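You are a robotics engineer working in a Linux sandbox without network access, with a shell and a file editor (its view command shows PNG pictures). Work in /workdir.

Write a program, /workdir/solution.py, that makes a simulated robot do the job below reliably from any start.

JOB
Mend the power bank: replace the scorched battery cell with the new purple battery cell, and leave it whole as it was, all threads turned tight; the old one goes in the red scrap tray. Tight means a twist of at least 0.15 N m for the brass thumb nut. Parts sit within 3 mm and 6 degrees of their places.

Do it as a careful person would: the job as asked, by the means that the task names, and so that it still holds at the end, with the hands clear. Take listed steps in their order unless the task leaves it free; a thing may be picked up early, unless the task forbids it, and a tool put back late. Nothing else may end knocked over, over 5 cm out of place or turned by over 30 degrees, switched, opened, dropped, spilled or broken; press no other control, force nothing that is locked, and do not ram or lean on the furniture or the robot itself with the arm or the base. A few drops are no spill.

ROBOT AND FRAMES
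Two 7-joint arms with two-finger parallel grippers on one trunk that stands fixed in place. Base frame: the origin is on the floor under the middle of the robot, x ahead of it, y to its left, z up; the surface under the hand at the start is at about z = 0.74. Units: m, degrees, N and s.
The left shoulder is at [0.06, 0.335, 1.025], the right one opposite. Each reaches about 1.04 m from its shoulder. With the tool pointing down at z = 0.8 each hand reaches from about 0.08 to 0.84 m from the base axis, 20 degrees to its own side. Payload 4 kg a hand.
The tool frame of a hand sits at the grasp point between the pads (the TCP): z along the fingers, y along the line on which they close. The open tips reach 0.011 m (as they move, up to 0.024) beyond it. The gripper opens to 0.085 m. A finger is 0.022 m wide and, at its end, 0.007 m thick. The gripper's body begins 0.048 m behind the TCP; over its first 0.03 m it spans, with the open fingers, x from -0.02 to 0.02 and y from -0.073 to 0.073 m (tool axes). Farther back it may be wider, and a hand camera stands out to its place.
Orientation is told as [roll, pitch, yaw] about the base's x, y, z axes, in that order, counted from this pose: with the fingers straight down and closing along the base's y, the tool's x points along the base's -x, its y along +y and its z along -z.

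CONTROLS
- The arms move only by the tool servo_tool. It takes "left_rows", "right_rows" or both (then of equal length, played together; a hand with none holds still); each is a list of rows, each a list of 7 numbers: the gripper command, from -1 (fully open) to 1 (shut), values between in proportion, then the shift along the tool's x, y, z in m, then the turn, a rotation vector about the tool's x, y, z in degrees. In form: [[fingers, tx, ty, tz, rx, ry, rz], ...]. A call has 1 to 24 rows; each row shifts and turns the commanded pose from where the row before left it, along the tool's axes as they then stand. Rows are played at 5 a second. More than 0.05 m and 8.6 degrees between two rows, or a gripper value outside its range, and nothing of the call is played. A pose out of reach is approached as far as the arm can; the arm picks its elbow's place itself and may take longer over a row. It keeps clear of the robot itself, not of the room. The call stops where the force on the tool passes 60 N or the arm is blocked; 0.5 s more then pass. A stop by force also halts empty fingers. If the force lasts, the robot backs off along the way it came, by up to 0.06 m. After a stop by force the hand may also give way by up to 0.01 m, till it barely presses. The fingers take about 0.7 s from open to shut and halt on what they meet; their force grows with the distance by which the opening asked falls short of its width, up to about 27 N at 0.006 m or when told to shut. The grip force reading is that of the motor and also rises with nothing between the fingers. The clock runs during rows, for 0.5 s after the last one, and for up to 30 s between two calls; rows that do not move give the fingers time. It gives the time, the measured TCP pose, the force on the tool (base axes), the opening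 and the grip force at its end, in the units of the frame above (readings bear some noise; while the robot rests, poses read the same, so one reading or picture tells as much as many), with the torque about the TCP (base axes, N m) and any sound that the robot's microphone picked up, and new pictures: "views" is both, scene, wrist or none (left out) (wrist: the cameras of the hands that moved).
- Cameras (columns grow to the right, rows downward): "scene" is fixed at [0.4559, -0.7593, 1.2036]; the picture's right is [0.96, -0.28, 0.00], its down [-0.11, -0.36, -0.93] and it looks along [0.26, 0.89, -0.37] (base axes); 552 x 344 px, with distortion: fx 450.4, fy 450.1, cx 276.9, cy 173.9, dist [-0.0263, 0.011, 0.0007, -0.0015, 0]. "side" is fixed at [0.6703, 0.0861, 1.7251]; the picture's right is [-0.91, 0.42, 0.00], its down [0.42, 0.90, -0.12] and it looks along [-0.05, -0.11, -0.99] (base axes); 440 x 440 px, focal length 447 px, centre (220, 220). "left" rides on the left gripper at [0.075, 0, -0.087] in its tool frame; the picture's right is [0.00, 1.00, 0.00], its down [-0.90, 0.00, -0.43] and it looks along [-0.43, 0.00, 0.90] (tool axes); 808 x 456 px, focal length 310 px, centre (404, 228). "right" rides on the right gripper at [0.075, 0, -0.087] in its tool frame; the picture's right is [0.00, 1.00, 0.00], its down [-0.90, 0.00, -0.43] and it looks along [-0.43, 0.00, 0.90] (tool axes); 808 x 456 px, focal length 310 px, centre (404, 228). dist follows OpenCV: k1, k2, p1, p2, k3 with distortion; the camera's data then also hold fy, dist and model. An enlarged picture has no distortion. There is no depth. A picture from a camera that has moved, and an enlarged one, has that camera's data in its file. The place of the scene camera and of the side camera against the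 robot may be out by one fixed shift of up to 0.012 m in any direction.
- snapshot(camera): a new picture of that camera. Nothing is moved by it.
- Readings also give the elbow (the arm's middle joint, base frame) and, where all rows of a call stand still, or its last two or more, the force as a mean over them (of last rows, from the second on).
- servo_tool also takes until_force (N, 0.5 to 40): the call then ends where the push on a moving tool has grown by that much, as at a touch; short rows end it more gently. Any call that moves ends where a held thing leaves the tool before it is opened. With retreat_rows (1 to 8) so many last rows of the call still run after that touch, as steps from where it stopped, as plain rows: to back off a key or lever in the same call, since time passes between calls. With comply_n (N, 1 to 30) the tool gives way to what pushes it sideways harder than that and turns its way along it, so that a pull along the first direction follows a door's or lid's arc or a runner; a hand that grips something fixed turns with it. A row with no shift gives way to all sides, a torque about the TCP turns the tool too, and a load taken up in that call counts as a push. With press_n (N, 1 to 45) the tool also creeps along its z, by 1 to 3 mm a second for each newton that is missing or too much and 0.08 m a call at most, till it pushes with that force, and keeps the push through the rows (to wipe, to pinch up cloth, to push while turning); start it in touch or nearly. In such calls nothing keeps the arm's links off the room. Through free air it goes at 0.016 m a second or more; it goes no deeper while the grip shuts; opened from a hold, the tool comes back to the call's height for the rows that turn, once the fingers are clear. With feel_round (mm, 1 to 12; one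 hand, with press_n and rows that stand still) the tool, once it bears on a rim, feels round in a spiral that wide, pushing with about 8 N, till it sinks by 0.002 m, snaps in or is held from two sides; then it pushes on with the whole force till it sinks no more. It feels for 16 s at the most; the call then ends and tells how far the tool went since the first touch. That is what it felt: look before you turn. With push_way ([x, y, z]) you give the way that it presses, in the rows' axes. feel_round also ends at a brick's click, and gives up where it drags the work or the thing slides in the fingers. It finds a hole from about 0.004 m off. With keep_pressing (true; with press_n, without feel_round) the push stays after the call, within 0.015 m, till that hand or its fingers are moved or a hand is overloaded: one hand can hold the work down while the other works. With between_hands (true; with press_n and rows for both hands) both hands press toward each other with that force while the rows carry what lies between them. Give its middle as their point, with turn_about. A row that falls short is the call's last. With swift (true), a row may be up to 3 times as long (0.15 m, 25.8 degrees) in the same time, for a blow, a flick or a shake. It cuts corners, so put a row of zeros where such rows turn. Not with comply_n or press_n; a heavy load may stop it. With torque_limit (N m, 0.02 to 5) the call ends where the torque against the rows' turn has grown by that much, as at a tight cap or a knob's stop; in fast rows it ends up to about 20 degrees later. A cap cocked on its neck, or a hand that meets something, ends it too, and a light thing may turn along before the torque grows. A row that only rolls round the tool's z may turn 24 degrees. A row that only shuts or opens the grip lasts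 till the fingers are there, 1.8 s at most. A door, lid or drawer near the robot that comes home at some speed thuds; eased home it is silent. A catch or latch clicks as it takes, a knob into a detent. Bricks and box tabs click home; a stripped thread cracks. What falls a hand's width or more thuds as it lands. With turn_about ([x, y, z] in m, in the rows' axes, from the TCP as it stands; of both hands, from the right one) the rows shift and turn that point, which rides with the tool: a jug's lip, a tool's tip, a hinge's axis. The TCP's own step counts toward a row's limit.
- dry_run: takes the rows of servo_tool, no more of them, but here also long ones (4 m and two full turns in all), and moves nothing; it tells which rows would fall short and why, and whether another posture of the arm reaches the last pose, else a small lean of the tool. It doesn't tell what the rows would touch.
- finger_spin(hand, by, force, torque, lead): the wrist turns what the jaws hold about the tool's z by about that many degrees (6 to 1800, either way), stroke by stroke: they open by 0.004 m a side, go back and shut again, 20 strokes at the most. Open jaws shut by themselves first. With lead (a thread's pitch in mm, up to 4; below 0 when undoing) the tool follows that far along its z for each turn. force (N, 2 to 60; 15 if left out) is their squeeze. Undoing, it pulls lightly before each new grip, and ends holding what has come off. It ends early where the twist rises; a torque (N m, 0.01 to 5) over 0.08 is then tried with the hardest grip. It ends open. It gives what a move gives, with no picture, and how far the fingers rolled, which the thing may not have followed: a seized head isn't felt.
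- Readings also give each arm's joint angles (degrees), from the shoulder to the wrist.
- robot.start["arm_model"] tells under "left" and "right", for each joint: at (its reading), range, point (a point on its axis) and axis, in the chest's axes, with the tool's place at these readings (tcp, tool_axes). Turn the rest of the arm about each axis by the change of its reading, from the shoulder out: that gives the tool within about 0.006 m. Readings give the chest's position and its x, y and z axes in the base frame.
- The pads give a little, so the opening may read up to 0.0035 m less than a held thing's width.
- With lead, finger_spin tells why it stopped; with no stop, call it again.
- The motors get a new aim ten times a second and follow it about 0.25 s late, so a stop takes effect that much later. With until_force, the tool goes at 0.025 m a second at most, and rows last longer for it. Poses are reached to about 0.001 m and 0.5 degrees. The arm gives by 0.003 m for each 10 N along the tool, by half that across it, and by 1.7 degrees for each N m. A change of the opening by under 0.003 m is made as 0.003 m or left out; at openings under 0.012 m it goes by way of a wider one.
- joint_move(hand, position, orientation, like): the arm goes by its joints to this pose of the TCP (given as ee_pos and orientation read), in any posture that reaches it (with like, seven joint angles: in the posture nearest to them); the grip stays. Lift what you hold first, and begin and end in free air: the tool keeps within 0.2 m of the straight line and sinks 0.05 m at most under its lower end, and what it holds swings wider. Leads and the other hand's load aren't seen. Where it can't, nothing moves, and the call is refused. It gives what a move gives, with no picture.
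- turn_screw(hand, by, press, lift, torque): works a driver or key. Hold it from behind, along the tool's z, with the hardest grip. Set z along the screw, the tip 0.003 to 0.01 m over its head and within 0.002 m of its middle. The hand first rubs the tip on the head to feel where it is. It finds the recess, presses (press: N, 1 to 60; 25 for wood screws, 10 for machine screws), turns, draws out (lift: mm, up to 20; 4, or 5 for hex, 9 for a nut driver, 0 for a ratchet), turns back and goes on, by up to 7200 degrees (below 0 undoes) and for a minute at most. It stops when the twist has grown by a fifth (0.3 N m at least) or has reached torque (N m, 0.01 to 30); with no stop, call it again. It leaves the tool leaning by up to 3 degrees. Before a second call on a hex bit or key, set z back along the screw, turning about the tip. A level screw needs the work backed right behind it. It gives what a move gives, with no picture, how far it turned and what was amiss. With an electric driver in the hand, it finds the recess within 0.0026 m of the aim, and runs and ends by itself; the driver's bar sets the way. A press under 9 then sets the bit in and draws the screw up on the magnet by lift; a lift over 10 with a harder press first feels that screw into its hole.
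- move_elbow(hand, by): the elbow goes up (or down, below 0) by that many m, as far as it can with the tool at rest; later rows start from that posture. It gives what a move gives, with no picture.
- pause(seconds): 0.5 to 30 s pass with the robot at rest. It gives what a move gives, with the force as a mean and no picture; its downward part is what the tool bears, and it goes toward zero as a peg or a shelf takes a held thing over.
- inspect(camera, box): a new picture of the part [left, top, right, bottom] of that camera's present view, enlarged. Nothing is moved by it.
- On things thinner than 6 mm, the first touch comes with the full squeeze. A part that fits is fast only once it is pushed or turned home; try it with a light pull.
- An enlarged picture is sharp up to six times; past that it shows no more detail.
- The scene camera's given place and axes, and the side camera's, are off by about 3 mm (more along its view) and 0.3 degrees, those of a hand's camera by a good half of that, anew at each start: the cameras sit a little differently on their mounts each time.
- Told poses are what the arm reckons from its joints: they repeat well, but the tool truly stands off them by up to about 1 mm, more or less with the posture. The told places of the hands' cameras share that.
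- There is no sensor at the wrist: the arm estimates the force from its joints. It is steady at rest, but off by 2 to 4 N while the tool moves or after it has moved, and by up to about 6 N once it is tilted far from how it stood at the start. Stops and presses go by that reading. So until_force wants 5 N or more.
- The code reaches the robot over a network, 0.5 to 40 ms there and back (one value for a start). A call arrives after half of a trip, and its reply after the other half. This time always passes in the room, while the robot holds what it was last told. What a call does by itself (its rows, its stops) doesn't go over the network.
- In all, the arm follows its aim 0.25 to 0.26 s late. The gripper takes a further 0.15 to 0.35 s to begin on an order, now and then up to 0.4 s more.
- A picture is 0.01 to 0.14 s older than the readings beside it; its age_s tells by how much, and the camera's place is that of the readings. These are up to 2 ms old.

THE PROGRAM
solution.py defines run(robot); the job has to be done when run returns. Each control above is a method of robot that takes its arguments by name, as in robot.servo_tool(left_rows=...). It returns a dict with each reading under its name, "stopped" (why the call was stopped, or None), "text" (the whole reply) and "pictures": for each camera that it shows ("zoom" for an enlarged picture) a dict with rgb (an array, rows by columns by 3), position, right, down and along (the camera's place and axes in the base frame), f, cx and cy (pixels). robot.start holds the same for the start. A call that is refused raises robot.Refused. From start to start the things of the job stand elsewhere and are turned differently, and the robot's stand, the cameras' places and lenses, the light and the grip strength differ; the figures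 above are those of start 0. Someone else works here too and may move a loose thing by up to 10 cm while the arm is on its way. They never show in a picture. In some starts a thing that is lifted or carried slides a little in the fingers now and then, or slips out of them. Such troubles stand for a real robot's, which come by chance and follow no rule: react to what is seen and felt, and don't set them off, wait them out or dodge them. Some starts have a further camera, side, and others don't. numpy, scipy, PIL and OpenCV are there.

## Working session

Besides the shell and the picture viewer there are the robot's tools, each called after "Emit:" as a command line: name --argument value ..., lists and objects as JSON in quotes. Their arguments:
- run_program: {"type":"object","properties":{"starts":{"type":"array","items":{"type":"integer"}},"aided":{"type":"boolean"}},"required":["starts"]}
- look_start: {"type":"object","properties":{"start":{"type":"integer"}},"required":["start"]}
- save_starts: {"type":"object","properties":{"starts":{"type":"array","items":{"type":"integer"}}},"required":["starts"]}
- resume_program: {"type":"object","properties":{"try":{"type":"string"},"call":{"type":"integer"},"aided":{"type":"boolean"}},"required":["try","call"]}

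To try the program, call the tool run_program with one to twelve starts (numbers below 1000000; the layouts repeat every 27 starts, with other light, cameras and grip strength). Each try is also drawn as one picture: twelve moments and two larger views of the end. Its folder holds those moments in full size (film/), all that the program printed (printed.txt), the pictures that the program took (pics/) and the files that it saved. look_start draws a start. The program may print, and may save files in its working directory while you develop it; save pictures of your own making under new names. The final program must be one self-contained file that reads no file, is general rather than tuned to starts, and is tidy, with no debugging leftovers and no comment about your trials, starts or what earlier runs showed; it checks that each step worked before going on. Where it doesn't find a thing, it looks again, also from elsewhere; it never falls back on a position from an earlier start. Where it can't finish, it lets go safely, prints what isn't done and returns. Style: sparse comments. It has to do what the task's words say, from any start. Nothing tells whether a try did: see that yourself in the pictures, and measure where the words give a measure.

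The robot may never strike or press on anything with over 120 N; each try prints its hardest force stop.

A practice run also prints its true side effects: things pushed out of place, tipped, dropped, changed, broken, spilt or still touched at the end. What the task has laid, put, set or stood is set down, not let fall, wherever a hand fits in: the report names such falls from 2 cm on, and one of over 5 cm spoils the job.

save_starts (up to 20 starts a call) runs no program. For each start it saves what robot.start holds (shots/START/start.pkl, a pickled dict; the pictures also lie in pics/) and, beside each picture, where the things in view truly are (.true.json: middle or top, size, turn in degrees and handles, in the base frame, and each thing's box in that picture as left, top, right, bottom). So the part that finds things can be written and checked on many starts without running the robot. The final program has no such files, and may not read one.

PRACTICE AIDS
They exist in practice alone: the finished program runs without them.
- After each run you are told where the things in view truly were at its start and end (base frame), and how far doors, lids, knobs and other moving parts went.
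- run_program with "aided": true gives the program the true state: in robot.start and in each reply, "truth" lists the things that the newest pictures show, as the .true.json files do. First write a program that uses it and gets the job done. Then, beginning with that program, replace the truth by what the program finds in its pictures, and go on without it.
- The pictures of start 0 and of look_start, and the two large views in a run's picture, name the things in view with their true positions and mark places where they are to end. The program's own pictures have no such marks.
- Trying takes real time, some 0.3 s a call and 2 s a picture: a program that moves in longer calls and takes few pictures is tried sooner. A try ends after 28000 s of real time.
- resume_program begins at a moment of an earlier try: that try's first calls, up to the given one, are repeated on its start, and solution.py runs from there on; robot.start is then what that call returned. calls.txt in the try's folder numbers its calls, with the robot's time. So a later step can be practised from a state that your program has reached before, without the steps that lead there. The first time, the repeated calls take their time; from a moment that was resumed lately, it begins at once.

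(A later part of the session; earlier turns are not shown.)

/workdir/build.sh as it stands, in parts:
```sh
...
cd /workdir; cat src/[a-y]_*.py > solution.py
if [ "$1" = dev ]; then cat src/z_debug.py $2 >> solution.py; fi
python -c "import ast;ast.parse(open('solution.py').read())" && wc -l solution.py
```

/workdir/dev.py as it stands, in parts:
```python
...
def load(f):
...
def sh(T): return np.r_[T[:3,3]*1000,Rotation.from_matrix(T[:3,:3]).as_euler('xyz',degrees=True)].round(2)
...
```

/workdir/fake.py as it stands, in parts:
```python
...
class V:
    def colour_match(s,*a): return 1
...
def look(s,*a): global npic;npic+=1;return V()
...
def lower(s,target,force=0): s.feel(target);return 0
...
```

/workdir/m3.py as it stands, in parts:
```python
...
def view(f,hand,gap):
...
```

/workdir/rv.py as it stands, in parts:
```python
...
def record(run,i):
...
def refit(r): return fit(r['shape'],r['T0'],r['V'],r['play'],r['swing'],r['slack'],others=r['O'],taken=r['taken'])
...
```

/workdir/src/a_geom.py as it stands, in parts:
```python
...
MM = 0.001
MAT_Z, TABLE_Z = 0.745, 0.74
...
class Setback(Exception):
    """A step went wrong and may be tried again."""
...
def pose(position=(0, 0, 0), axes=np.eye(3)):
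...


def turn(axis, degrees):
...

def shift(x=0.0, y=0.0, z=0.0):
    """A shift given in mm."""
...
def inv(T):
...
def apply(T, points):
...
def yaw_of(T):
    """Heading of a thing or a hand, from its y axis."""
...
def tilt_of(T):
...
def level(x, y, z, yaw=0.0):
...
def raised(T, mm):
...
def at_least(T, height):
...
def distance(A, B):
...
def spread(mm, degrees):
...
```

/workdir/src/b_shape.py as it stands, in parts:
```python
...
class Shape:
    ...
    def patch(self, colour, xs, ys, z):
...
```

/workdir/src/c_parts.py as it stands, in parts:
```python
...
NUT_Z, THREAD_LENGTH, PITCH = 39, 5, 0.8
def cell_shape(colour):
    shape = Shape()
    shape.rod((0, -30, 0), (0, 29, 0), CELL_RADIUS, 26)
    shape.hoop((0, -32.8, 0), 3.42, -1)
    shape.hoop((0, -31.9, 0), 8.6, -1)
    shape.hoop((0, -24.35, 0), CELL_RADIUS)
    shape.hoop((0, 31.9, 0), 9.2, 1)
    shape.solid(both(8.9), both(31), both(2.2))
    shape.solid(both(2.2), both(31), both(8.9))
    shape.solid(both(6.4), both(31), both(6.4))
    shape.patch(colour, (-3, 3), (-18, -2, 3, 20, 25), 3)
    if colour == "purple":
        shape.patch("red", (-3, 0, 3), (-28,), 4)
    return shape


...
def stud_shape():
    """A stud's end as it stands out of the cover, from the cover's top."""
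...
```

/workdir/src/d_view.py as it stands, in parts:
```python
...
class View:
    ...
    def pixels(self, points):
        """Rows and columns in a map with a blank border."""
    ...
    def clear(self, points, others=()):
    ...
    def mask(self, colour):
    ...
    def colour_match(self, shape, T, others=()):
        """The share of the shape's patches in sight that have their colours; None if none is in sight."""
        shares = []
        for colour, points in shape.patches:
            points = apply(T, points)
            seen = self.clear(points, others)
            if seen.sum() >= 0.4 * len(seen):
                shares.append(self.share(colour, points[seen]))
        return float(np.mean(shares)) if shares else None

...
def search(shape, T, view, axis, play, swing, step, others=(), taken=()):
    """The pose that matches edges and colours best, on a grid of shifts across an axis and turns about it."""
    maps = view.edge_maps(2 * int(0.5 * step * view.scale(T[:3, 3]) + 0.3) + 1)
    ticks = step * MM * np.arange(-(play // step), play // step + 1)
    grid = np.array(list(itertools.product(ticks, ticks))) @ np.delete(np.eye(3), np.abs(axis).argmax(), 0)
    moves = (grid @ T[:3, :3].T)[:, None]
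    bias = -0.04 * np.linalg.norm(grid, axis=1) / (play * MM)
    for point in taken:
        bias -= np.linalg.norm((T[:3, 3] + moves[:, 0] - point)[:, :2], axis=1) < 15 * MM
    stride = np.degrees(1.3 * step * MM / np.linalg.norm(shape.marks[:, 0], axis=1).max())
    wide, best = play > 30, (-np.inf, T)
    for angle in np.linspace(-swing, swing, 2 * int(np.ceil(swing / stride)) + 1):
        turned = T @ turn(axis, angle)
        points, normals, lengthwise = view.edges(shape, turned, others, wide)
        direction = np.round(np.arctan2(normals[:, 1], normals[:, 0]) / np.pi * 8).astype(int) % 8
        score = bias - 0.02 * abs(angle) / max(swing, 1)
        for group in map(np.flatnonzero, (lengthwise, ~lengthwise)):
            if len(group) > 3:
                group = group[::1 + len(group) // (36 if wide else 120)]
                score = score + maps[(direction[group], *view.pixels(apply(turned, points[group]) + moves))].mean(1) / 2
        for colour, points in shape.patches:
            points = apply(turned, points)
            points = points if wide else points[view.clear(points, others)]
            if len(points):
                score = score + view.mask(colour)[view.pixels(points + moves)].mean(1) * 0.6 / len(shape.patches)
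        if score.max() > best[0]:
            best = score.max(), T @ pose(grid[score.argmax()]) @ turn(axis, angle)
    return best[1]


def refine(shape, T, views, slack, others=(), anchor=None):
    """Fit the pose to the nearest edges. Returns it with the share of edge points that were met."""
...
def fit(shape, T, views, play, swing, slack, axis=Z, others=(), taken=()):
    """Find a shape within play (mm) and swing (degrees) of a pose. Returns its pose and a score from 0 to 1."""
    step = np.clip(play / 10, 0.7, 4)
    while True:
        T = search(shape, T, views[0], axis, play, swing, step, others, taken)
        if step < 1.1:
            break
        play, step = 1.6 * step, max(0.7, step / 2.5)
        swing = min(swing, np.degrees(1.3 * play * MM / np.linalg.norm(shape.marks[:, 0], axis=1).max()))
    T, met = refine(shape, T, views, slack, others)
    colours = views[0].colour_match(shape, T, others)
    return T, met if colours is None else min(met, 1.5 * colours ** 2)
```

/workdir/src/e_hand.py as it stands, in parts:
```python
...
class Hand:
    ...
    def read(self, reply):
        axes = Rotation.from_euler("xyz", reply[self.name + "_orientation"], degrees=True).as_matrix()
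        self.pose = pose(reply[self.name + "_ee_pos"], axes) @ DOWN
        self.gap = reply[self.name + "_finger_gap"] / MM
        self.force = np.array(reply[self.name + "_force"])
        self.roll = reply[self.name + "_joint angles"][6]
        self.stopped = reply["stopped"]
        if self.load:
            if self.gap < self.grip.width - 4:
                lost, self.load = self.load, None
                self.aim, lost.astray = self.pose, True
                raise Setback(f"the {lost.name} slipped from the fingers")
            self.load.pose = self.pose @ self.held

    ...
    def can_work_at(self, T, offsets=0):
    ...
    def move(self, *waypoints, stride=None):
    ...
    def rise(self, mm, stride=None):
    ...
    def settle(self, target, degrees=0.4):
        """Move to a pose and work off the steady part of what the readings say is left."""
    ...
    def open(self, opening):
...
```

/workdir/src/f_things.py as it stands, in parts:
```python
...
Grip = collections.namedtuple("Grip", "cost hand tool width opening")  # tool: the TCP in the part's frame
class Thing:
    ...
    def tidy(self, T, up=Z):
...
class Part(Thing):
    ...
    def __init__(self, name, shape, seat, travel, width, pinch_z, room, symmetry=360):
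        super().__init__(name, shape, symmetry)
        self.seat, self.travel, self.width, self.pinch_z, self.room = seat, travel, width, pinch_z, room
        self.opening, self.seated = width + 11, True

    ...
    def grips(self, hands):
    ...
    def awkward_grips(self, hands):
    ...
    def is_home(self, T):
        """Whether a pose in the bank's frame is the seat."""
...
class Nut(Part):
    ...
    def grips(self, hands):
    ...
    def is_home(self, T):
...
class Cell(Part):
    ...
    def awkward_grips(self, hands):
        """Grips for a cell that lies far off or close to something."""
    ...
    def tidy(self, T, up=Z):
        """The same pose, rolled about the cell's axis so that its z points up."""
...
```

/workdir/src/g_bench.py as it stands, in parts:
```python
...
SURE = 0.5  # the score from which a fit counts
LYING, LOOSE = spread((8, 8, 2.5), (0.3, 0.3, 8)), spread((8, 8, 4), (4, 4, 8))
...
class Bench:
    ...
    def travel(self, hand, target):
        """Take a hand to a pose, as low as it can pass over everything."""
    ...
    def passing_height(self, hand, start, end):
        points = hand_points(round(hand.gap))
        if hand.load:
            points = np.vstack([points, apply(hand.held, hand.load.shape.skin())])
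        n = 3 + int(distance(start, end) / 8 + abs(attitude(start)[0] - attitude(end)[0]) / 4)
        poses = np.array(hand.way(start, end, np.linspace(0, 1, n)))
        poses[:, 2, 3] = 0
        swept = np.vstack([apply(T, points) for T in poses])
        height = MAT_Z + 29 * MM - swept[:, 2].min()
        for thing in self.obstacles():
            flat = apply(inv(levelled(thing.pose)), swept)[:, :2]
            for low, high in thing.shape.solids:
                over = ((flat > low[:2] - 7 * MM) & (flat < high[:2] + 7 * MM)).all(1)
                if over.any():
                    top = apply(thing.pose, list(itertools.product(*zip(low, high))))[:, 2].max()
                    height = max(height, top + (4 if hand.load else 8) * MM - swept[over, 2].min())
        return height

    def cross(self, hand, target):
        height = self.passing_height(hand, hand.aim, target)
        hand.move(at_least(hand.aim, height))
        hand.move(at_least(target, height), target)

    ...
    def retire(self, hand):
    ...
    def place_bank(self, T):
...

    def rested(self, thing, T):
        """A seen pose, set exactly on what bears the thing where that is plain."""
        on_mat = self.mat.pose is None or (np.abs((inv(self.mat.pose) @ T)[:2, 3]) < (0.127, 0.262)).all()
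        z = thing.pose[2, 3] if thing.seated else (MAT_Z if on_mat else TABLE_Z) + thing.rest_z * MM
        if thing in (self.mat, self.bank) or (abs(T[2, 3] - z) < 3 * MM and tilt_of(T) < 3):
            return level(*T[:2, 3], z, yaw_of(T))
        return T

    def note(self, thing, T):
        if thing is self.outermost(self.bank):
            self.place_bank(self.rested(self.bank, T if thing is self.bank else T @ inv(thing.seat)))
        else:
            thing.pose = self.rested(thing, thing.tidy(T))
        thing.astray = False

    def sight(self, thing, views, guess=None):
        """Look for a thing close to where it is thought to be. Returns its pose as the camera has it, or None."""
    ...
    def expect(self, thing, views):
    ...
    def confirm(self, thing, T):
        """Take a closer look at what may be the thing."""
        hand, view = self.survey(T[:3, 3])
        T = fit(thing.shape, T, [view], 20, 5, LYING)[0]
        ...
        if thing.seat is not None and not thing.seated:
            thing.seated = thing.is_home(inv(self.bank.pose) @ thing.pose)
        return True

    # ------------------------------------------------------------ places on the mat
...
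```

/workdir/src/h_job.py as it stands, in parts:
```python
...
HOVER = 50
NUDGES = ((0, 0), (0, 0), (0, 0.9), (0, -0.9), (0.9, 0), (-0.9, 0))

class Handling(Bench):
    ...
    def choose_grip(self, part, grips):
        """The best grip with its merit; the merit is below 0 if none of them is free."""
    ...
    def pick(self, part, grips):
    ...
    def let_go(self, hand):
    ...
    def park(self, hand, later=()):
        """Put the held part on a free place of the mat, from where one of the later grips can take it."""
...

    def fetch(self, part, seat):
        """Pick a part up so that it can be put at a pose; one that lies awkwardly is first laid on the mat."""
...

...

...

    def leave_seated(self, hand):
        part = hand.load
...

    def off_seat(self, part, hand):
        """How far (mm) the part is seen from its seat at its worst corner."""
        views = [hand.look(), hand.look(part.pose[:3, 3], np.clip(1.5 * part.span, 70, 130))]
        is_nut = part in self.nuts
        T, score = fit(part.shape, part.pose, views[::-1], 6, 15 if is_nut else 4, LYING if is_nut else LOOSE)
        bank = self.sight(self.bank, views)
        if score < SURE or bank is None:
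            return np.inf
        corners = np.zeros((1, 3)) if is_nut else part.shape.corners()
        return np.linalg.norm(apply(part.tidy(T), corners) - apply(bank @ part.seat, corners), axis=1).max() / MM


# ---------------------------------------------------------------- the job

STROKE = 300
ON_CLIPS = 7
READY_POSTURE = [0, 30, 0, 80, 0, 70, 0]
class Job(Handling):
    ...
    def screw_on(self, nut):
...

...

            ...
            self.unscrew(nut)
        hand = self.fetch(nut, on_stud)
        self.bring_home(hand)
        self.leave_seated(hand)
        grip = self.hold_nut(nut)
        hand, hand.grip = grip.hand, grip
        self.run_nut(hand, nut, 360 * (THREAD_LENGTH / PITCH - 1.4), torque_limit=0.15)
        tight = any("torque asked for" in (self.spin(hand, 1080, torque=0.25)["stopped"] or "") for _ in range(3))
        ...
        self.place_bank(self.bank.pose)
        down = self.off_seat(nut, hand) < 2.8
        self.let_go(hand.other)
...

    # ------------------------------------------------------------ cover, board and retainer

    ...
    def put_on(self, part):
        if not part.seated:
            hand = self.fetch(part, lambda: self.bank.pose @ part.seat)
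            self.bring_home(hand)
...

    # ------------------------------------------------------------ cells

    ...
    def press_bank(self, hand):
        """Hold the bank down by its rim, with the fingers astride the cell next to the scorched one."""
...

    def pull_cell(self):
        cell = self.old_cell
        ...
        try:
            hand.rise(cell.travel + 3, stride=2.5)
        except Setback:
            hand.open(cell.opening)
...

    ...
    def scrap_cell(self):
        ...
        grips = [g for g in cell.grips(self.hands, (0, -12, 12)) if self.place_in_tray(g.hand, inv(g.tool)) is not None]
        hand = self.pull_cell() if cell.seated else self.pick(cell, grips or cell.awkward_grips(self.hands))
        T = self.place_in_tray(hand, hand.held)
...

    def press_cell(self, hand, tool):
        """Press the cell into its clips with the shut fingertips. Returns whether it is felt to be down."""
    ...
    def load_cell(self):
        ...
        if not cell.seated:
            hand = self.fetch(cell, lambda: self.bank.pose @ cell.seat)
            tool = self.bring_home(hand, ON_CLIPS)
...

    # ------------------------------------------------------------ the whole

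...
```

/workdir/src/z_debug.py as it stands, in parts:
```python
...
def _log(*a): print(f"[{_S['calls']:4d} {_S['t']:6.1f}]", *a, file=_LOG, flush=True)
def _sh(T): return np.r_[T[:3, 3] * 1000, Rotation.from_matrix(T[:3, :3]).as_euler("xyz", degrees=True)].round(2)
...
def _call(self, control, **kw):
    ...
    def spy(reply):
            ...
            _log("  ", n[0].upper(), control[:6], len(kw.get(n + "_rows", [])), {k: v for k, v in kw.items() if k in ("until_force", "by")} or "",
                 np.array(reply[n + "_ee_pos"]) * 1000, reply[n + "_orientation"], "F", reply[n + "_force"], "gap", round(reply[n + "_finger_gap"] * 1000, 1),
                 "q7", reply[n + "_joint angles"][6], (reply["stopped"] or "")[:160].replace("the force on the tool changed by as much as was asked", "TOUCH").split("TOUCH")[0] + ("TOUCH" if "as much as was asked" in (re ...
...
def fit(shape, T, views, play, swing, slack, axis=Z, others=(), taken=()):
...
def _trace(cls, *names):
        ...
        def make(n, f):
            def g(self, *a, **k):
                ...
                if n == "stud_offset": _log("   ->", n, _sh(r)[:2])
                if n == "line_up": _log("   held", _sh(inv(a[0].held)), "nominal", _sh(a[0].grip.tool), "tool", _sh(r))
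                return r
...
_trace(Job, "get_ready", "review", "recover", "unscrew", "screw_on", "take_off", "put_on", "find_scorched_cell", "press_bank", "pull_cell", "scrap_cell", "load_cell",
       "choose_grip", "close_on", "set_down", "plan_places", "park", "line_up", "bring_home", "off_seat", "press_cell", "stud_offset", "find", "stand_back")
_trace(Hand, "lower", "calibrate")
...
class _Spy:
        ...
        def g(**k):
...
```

View /tmp/m.png

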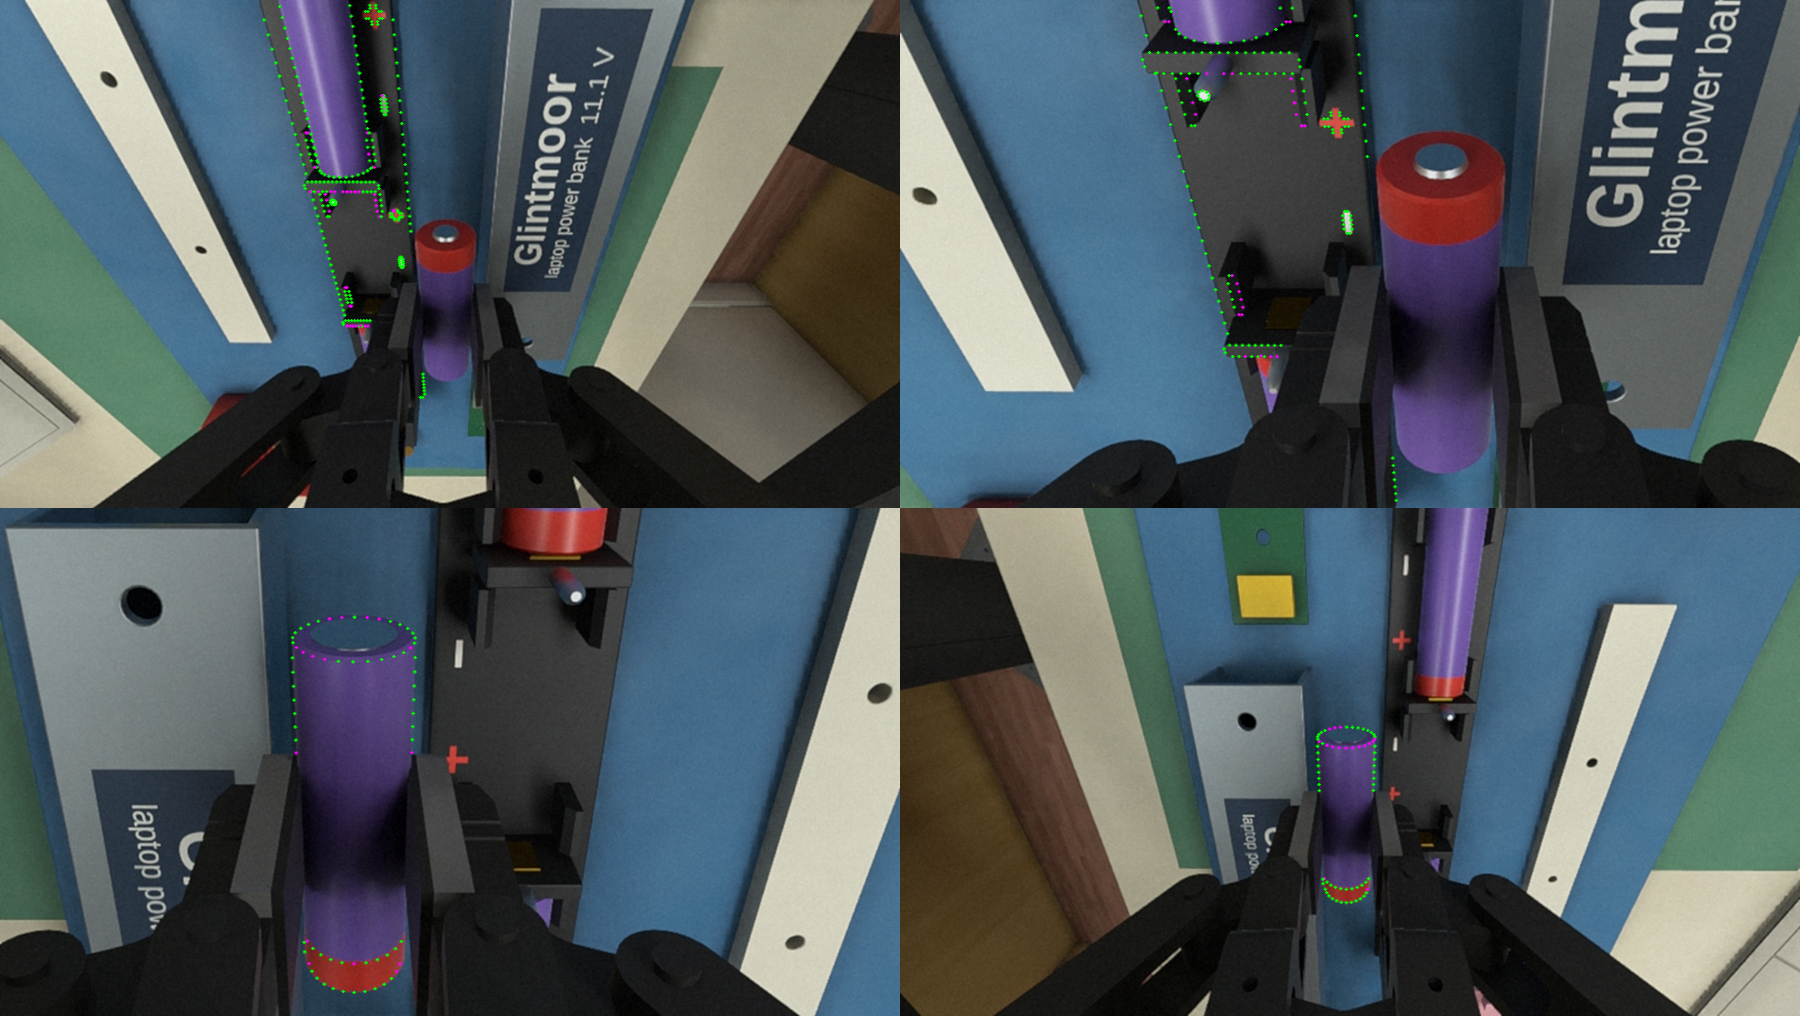

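```bash
cd /workdir && cp -r src /tmp/src_017 && python - <<'EOF'
def edit(p,*pairs):
    s=open(p).read()
    for a,b in pairs:
        if isinstance(a,tuple): i=s.index(a[0]);j=s.index(a[1],i);s=s[:i]+b+s[j:]
        else:
            assert s.count(a)==1,(p,a,s.count(a));s=s.replace(a,b)
    open(p,'w').write(s)
edit('src/c_parts.py',
('shape.patch(colour, (-3, 3), (-18, -2, 3, 20, 25), 3)','shape.patch(colour, (-3, 3), (-16, -2, 3, 18, 24), 5)'),
('shape.patch("red", (-3, 0, 3), (-28,), 4)','shape.patch("red", (-2.5, 0, 2.5), (-28,), 7.8)'))
edit('src/d_view.py',
('''    wide, best = play > 30, (-np.inf, T)
''','''    wide, best = play > 30, (-np.inf, T)
    patches = [(colour, points[wide | view.clear(apply(T, points), others)]) for colour, points in shape.patches]
'''),
(('        for colour, points in shape.patches:\n            points = apply(turned, points)','        if score.max() > best[0]'),
'''        for colour, points in patches:
            if len(points):
                score = score + view.mask(colour)[view.pixels(apply(turned, points) + moves)].mean(1) * 0.6 / len(patches)
'''),
('''    step = np.clip(play / 10, 0.7, 4)
''','''    guess, step = T, np.clip(play / 10, 0.7, 4)
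'''),
('''    T, met = refine(shape, T, views, slack, others)
    colours = views[0].colour_match(shape, T, others)
    return T, met if colours is None else min(met, 1.5 * colours ** 2)
''','''    results = []
    for start in (T,) if len(taken) or distance(T, guess) > 12 else (T, guess):
        T, met = refine(shape, start, views, slack, others)
        colours = views[0].colour_match(shape, T, others)
        results.append((T, met if colours is None else min(met, 1.5 * colours ** 2)))
    return results[-1] if results[-1][1] > results[0][1] + 0.05 else results[0]
'''))
edit('src/e_hand.py',
('if self.gap < self.grip.width - 4:','if self.gap < self.grip.width - 4 or "left the tool" in (self.stopped or ""):'))
edit('src/g_bench.py',
('''        height = MAT_Z + 29 * MM - swept[:, 2].min()
''','''        height = MAT_Z + 29 * MM - swept[:, 2].min()
        margin = 3 + 0.025 * hand.load.span if hand.load else 8
'''),
('top + (4 if hand.load else 8) * MM','top + margin * MM'),
('''        height = self.passing_height(hand, hand.aim, target)
        hand.move''','''        height = max(self.passing_height(hand, hand.aim, target), hand.aim[2, 3] if hand.load else 0)
        hand.move'''),
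(('    def rested(self','    def note(self'),'''    def on_bank(self, T):
        return self.bank.pose is not None and (np.abs((inv(self.bank.pose) @ T)[:2, 3]) < (0.022, 0.136)).all()

    def rested(self, thing, T):
        """A seen pose, set exactly on what bears the thing where that is plain."""
        on_mat = self.mat.pose is None or (np.abs((inv(self.mat.pose) @ T)[:2, 3]) < (0.127, 0.262)).all()
        z = thing.pose[2, 3] if thing.seated else (MAT_Z if on_mat else TABLE_Z) + thing.rest_z * MM
        plain = abs(T[2, 3] - z) < 3 * MM and tilt_of(T) < 3 and (thing.seated or not self.on_bank(T))
        return level(*T[:2, 3], z, yaw_of(T)) if plain or thing in (self.mat, self.bank) else T

'''),
('''            thing.seated = thing.is_home(inv(self.bank.pose) @ thing.pose)
''','''            thing.seated = thing.is_home(inv(self.bank.pose) @ thing.pose)
            self.place_bank(self.bank.pose)
'''))
edit('src/h_job.py',
('NUDGES = ((0, 0), (0, 0), (0, 0.9), (0, -0.9), (0.9, 0), (-0.9, 0))','NUDGES = ((0, 0), (0, 0), (0, 0), (0, 0.9), (0, 0), (0, -0.9), (0, 0), (0.9, 0), (0, 0), (-0.9, 0))'),
(('    def fetch(self','    def leave_seated(self'),'''    def grip_for(self, part, seat):
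        """A grip with which a part can be put at a pose; one that lies awkwardly is first laid on the mat."""
        def fitting():
            return [g for g in part.grips(self.hands) if g.hand.can_work_at(seat() @ g.tool)]

        if self.choose_grip(part, fitting())[0] < 0:
            self.park(self.pick(part, part.awkward_grips(self.hands)), fitting())
        grip = self.choose_grip(part, fitting())[1]
        if grip is None:
            raise Setback(f"the {part.name} cannot be brought to its place from where it lies")
        return grip

    def two_views(self, hand, part, T):
        """A whole picture, and an enlarged one of a part's place."""
        middle = T[:3, 3] + hand.pose[:3, 0] * 0.025 * (part.span > 150)
        return [hand.look(), hand.look(middle, np.clip(1.5 * part.span, 70, 130))]

    def take_bearings(self, part, grip):
        """Measure the bank with the empty hand, from the very pose in which it will bring the part.

        Returns the part's place, and the camera's error there.
        """
        hand = grip.hand
        hand.open(grip.opening)
        self.travel(hand, raised(self.bank.pose @ part.seat @ grip.tool, part.travel + 9))
        views = self.two_views(hand, part, self.bank.pose @ part.seat)
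        seen = self.expect(self.bank, views)
        play = self.stud_offset(part, seen, views[1]) if part in self.nuts else np.eye(4)
        return self.bank.pose @ play @ part.seat, self.bank.pose @ inv(seen)

    def stud_offset(self, nut, bank, view):
        """The cover has play on the studs, so the stud itself is looked for."""
        foot = bank @ shift(y=nut.seat[1, 3] / MM, z=NUT_Z)
        T, score = fit(stud_shape(), foot, [view], 2.5, 0, spread((1.5, 1.5, 0.01), 0.01))
        return pose((inv(foot) @ T)[:3, 3]) if score >= SURE and distance(T, foot) < 2.5 else np.eye(4)

    def check_hold(self, hand, error):
        """Measure how the part sits in the fingers."""
        part, is_nut = hand.load, hand.load in self.nuts
        closing = np.abs(hand.held[1, :3]) > 0.7
        slack = spread(np.where(closing, 1.5, 4), np.where(closing, 6, 1.5) + 10 * Z * is_nut)
        views = self.two_views(hand, part, part.pose)[::-1]
        fits = []
        for tilt in (0, -5, 5, -10, 10):
            guess = hand.pose @ turn(Y, tilt) @ hand.held
            fits.append(fit(part.shape, guess, views, 7, 15 if is_nut else 3, slack))
            if fits[-1][1] > 0.75:
                break
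        T, score = max(fits, key=lambda result: result[1])
        if score < SURE:
            raise Setback(f"the {part.name} does not sit well in the fingers")
        hand.held = part.tidy(inv(hand.pose) @ error @ T, -Z)

    def bring_home(self, part, seat=None, resting=0):
        """Fetch a part and lower it till it rests that high (mm) over its seat. Returns the hand and its pose at the seat."""
        grip = self.grip_for(part, seat or (lambda: self.bank.pose @ part.seat))
        place, error = self.take_bearings(part, grip)
        hand = self.pick(part, [grip])
        self.travel(hand, raised(place @ inv(hand.held), part.travel + 9))
        self.check_hold(hand, error)
        for _ in range(2):
            tool = pose(place[:3, :2] @ NUDGES[part.misses % len(NUDGES)] * MM) @ place @ inv(hand.held)
            hand.move(at_least(tool, hand.aim[2, 3]))
            hand.settle(raised(tool, part.travel + 3), 0.2 if part is self.cover else 0.4)
            height = hand.lower(raised(tool, resting))
            if -3 - resting < height < 2.4:
                return hand, tool
            part.misses += 1
            hand.move(raised(tool, part.travel + 9 + 0.05 * part.span), stride=8)
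            self.check_hold(hand, error)
        raise Setback(f"the {part.name} does not go into its place")

'''),
(('    def off_seat(self','\n\n# ---------------------------------------------------------------- the job'),'''    def off_seat(self, part, hand):
        """How far (mm) the part is seen from its seat at its worst corner."""
        views, is_nut = self.two_views(hand, part, part.pose), part in self.nuts
        T, score = fit(part.shape, part.pose, views[::-1], 6, 15 if is_nut else 4, LYING if is_nut else LOOSE,
                       others=[(self.bank.shape, self.bank.pose)] if part is self.new_cell else ())
        bank = self.sight(self.bank, views)
        if score < SURE or bank is None:
            return np.inf
        corners = np.zeros((1, 3)) if is_nut else part.shape.corners()
        return np.linalg.norm(apply(part.tidy(T), corners) - apply(bank @ part.seat, corners), axis=1).max() / MM

    def check_seat(self, part, hand, felt_right=True):
        if not felt_right or self.off_seat(part, hand) > 2.9 + part.span / 110:
            part.seated, part.astray = False, True
            raise Setback(f"the {part.name} does not sit right")
'''),
('''        hand = self.fetch(nut, on_stud)
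        self.bring_home(hand)
        self.leave_seated(hand)
''','''        self.leave_seated(self.bring_home(nut, on_stud)[0])
'''),
('torque_limit=0.15','torque_limit=0.4'),
(('        down = self.off_seat(nut, hand)','    # ------------------------------------------------------------ cover, board'),'''        self.check_seat(nut, hand, tight)
        self.let_go(hand.other)

'''),
(('            hand = self.fetch(part, lambda','    # ------------------------------------------------------------ cells'),'''            hand = self.bring_home(part)[0]
            self.leave_seated(hand)
            self.check_seat(part, hand)

'''),
(('    def pull_cell(self','        try:\n            hand.rise(cell.travel'),'''    def in_slot(self, cell):
        """Whether the clips may have hold of a cell."""
        T = inv(self.bank.pose @ cell.seat) @ cell.pose
        return (np.abs(T[:3, 3]) < (0.005, 0.012, 0.014)).all() and abs(T[1, 1]) > 0.93

    def pull_cell(self, cell):
        hand = self.right if cell.seat[1, 3] < -0.01 else self.left
        self.retire(hand)
        self.press_bank(hand.other)
        yaw = 180 + 90 * hand.side * np.sign((inv(self.bank.pose) @ cell.pose)[1, 1])
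        self.pick(cell, [Grip(0.1 * abs(lean), hand, cell.tool(yaw, lean), cell.width, cell.opening)
                         for lean in (-6, -12, -18)])
'''),
('hand = self.pull_cell() if cell.seated else','hand = self.pull_cell(cell) if self.in_slot(cell) else'),
(('            hand = self.fetch(cell, lambda','    # ------------------------------------------------------------ the whole'),'''            if self.in_slot(cell):
                self.park(self.pull_cell(cell))
            hand, tool = self.bring_home(cell, resting=ON_CLIPS)
            hand.lower(tool, 14)
            self.leave_seated(hand)
            self.check_seat(cell, hand, self.press_cell(hand, tool))

'''))
edit('src/f_things.py',('self.opening, self.seated = width + 11, True','self.opening, self.seated, self.misses = width + 11, True, 0'))
edit('src/z_debug.py',('if n == "line_up": _log("   held", _sh(inv(a[0].held)), "nominal", _sh(a[0].grip.tool), "tool", _sh(r))','if n == "check_hold": _log("   held", _sh(inv(a[0].held)), "nominal", _sh(a[0].grip.tool))\n                if n == "take_bearings": _log("   place", _sh(r[0]), "error", _sh(inv(r[0]) @ r[1] @ r[0]))'),
('"line_up", "bring_home"','"take_bearings", "check_hold", "bring_home"'),
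('"F", reply[n + "_force"],','"F", reply[n + "_force"], *(("Tz", reply[n + "_wrist_torque"][2]) if "torque_limit" in kw or control in ("finger_spin", "pause") else ()),'))
EOF
sed -i 's/^def lower(s,target,force=0).*/def lower(s,target,force=0): s.feel(target);return 0/' fake.py; ./build.sh dev; python fake.py 3 5 0 13 2>&1 | tail -22; python rv.py 017_start5 55r 017_start0 55r 97r 51r 017_start13 103r
```

```text
1697 solution.py
   grip new cell 7.4 right cost 0.0 yaw/lean 168 [ 0.  0. -0.] 28 0.0s
   time 894 pics 72 max stretch 0.728
layout 5
   plan 2.1s 5
   grip new cell 7.4 right cost 0.0 yaw/lean 83 [ 0. -0.  0.] 28 0.0s
   grip new cell 7.4 right cost 0.0 yaw/lean 83 [ 0. -0.  0.] 28 0.0s
   grip new cell 7.4 right cost 0.0 yaw/lean 83 [ 0. -0.  0.] 28 0.0s
   time 888 pics 72 max stretch 0.726
layout 0
   plan 2.7s 5
   grip new cell -41.1 right cost 2.4 yaw/lean 235 [ 19.66  -13.766   0.   ] 28 0.0s
   grip new cell 7.3 right cost 5.0 yaw/lean 238 [ 12.809 -23.893   0.   ] 28 0.3s
   grip new cell 3.1 right cost 1.2 yaw/lean 90 [12. -0.  0.] 28 0.0s
   grip new cell 3.1 right cost 1.2 yaw/lean 90 [12. -0.  0.] 28 0.0s
   time 907 pics 75 max stretch 0.728
layout 13
   plan 2.7s 5
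   no grip new cell
   grip new cell 4.1 left cost 7.4 yaw/lean 185 [  4.706 -53.795   0.   ] 76 0.2s
   grip new cell 7.3 left cost 0.6 yaw/lean 135 [-4.243 -4.243  0.   ] 28 0.0s
   grip new cell 7.3 left cost 0.6 yaw/lean 135 [-4.243 -4.243  0.   ] 28 0.0s
   time 896 pics 75 max stretch 0.711
017_start5 55r new cell 0.43 [655.71  10.29 758.73  -0.08   0.02   0.25]
017_start0 55r bank 0.76 [654.18 -40.48 746.02  -0.09  -0.11   0.34]
017_start0 97r new cell 0.84 [617.47 -39.11 791.56  -1.37   0.     0.32]
017_start0 51r new cell 0.67 [ 851.14 -229.45  750.56    0.13   -1.84  -34.67]
017_start13 103r scorched cell 0.46 [695.52 317.58 758.13   0.18  -0.   -93.76]
```

```bash
cd /workdir && cat > /tmp/t.py <<'EOF'
import sys;sys.argv=sys.argv[:1];__name__='x'
exec(open('/workdir/rv.py').read())
for run,i in (('017_start5',55),('017_start21',53),('017_start0',112),('017_start13',56)):
    r=record(run,i);b=record(run,i+1);r['O']=[(b['shape'],b['T0'])];T,s=refit(r);print(run,round(s,2),sh(inv(b['T'])@T))
EOF
python /tmp/t.py; cat > st.py <<'EOF'
"""st.py runs...: low scores of right fits, by thing and step"""
import sys,re,glob,collections,numpy as np
D=collections.defaultdict(list)
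for f in [f for a in sys.argv[1:] for f in sorted(glob.glob(f'/workdir/runs/{a}*/log.txt'))]:
    ctx=''
    for l in open(f):
        m=re.search(r'>> (\w+)',l)
        if m and m[1] not in('lower','choose_grip','park','stud_offset'): ctx=m[1]
        m=re.search(r'fit#(\d+) (.*?) pic .* play (\d+) score (\S+) .*ERR \[(.*?)\] yaw (\S+)',l)
        if m and int(m[3])<20:
            e=np.array(m[5].split(),float)
            D[m[2],ctx].append((float(m[4]),f.split('/')[-2].replace('_start',':')+'#'+m[1],e))
for k,v in sorted(D.items()):
    g=[x for x in v if np.abs(x[2][:2]).max()<6];E=np.array([x[2] for x in g])
    if g: print(f'{k[0]:14}{k[1]:19}n{len(v):3} bad {len(v)-len(g)} med {np.median([x[0] for x in g]):.2f} max|e| {np.abs(E).max(0)}',*[f'{x[0]} {x[1]}' for x in sorted(g,key=lambda x:x[0])[:3] if x[0]<.66])
EOF
python st.py 016 017_start13 017_start21 | cut -c1-170
```

```text
017_start5 0.88 [-0.03  0.19 13.37 -0.27  0.11  0.27]
017_start21 0.94 [-0.01  0.02 13.82 -0.41  0.1   0.1 ]
017_start0 0.95 [-0.02  0.02 13.77 -0.34 -0.06  0.01]
017_start13 0.86 [-0.01 -0.17 14.18 -0.4   0.06  0.03]
bank          close_on           n 18 bad 0 med 0.73 max|e| [0.8 2.8 1.9] 0.57 017:13#44 0.62 017:21#43 0.63 016:3#43
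bank          find               n  3 bad 0 med 0.63 max|e| [1.5 0.3 0.6] 0.6 016:3#47 0.63 017:13#61 0.64 017:21#58
bank          find_scorched_cell n  6 bad 0 med 0.76 max|e| [0.8 0.7 0.8]
bank          line_up            n 29 bad 0 med 0.74 max|e| [4.1 3.3 1.7] 0.0 017:21#92 0.2 017:21#152 0.27 017:21#81
bank          off_seat           n  6 bad 0 med 0.74 max|e| [0.7 0.7 0.7]
bank          press_bank         n  6 bad 0 med 0.71 max|e| [0.3 0.8 0.7]
bank          review             n  7 bad 0 med 0.89 max|e| [0.5 0.7 0.6]
board         close_on           n  2 bad 0 med 0.86 max|e| [0.5 0.7 1. ]
board         find               n  3 bad 0 med 0.93 max|e| [0.8 1.4 2.7]
board         line_up            n  3 bad 0 med 0.82 max|e| [0.4 1.1 1.2]
board         off_seat           n  2 bad 0 med 0.85 max|e| [0.3 0.1 0.6]
board         set_down           n  6 bad 0 med 0.87 max|e| [0.8 0.7 1.3]
cover         close_on           n 29 bad 1 med 1.00 max|e| [1.3 1.  1.5]
cover         find               n 10 bad 0 med 0.97 max|e| [1.9 0.9 1.5]
cover         line_up            n 19 bad 0 med 0.94 max|e| [0.5 0.8 1.3]
cover         off_seat           n  2 bad 0 med 0.85 max|e| [1.3 1.6 1.2]
cover         review             n  7 bad 1 med 0.99 max|e| [0.5 0.6 1.2]
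cover         set_down           n 13 bad 0 med 1.00 max|e| [0.8 0.6 1.3]
cradle        find               n  9 bad 0 med 1.00 max|e| [2.3 1.3 4.3]
cradle        review             n  7 bad 0 med 0.98 max|e| [0.8 0.9 5.7]
mat           find               n  6 bad 0 med 0.84 max|e| [2.2 1.8 1.4]
new cell      close_on           n  7 bad 0 med 0.89 max|e| [0.8 0.8 1.2]
new cell      find               n  9 bad 0 med 0.86 max|e| [1.8 0.7 2.5] 0.58 016:3#54
new cell      line_up            n  7 bad 0 med 0.90 max|e| [0.6 0.9 1.2]
new cell      off_seat           n  2 bad 0 med 0.41 max|e| [0.2 0.1 2.4] 0.41 017:21#53 0.42 017:13#56
new cell      set_down           n  1 bad 0 med 0.83 max|e| [0.6 0.6 1. ]
nut           close_on           n 16 bad 0 med 0.94 max|e| [1.7 0.6 1.8]
nut           find               n  8 bad 0 med 0.87 max|e| [1.7 2.2 2.1]
nut           line_up            n  2 bad 0 med 1.00 max|e| [0.1 0.1 1.4]
nut           off_seat           n  2 bad 0 med 0.94 max|e| [0.6 0.5 0.6]
nut           review             n 12 bad 0 med 0.88 max|e| [1.  2.5 2.1]
nut           set_down           n 12 bad 0 med 0.98 max|e| [1. 1. 2.]
retainer      close_on           n  2 bad 0 med 0.76 max|e| [0.5 1.5 2.8] 0.64 017:13#70
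retainer      find               n  3 bad 0 med 0.96 max|e| [1.7 1.1 3.7]
retainer      line_up            n  2 bad 0 med 0.99 max|e| [0.3 0.4 1.7]
retainer      off_seat           n  2 bad 0 med 0.80 max|e| [0.6 0.9 1.7]
retainer      set_down           n  5 bad 0 med 0.83 max|e| [0.5 1.9 2.8] 0.58 016:18#44 0.64 017:13#45
scorched cell find               n  4 bad 0 med 0.72 max|e| [2.1 2.1 1. ] 0.52 017:13#69
scorched cell review             n  6 bad 0 med 0.72 max|e| [0.5 1.9 0.8] 0.46 017:13#103
scorched cell set_down           n  6 bad 0 med 0.77 max|e| [2.3 2.3 2.5] 0.54 016:3#59
tray          close_on           n  6 bad 0 med 0.89 max|e| [2.6 3.6 4.2]
tray          find               n  9 bad 0 med 1.00 max|e| [3.3 2.3 3.7] 0.5 016:18#26
tray          review             n  7 bad 1 med 0.99 max|e| [2.4 5.5 4.4]
```

```bash
cd /workdir && grep -hE 'fit#(43|44) bank' runs/016_start*/log.txt runs/017_start*/log.txt | sed -E 's/ +/ /g' | cut -c1-190; python rv.py 017_start13 44 016_start18 44 016_start3 59 016_start18 26
```

```text
[ 171 399.0] fit#43 bank pic [23] play 9 score 0.68 [553.34 58.8 744.82 -0.11 0.16 0. ] moved [-0.01 -0.52 -0.18 -0.11 0.16 0. ] ERR [-0.6 -1.1 -0.7] yaw 0.0 tilt 0 0.3s
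[ 175 448.1] fit#43 bank pic [23] play 9 score 0.67 [604.29 -40.35 745.55 -0.04 0.11 0.28] moved [-0.06 0.1 0.55 -0.04 0.11 -0.09] ERR [0.3 0.7 0. ] yaw 0.3 tilt 0 0.3s
[ 176 449.4] fit#43 bank pic [22] play 9 score 0.63 [654.31 57.26 743.56 0.24 0.03 -0.08] moved [-0.64 -2.31 -1.44 0.24 0.03 0.04] ERR [-0.7 -2.8 -1.9] yaw -0.1 tilt 0 0.3s
[ 163 433.2] fit#43 bank pic [21] play 9 score 0.95 [655.64 10.04 744.96 -0.08 -0.8 0.27] moved [ 0.11 -0.37 -0.04 -0.08 -0.8 0.12] ERR [ 0.3 0.1 -0.5] yaw 0.3 tilt 0 0.4s
[ 180 454.6] fit#44 bank pic [24] play 9 score 0.63 [654.3 -41.31 745.3 0.01 0.01 0.15] moved [-0.27 -1. 0.3 0.01 0.01 0. ] ERR [ 0.3 -0.3 -0.2] yaw 0.1 tilt 0 0.4s
[ 180 444.4] fit#44 bank pic [24] play 9 score 0.57 [655.21 108.93 745.49 0.1 -0.12 0.25] moved [-0.31 -0.73 0.49 0.1 -0.12 -0.01] ERR [ 0.2 -1.1 -0. ] yaw 0.3 tilt 0 0.4s
[ 177 455.9] fit#43 bank pic [23] play 9 score 0.62 [604.81 -39.71 745.45 -0.06 0.09 0.22] moved [-0.45 -0.06 0.45 -0.06 0.09 -0.04] ERR [-0.2 0.3 -0.1] yaw 0.2 tilt 0 0.4s
[ 159 440.2] fit#43 bank pic [21] play 9 score 0.95 [654.89 9.5 745.11 -0.06 -0.78 0.16] moved [-0.11 -0.39 0.11 -0.06 -0.78 0.07] ERR [-0.4 0.5 -0.4] yaw 0.2 tilt 0 0.4s
017_start13 44 bank 0.57 [655.21 108.93 745.49   0.1   -0.12   0.25]
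016_start18 44 retainer 0.58 [488.98 229.88 747.78  -0.14   0.01   0.02]
016_start3 59 scorched cell 0.54 [639.71 270.43 755.48  -3.59   0.38 -91.52]
016_start18 26 tray 0.5 [633.67 247.74 741.99  -0.04   0.04  -0.12]
```

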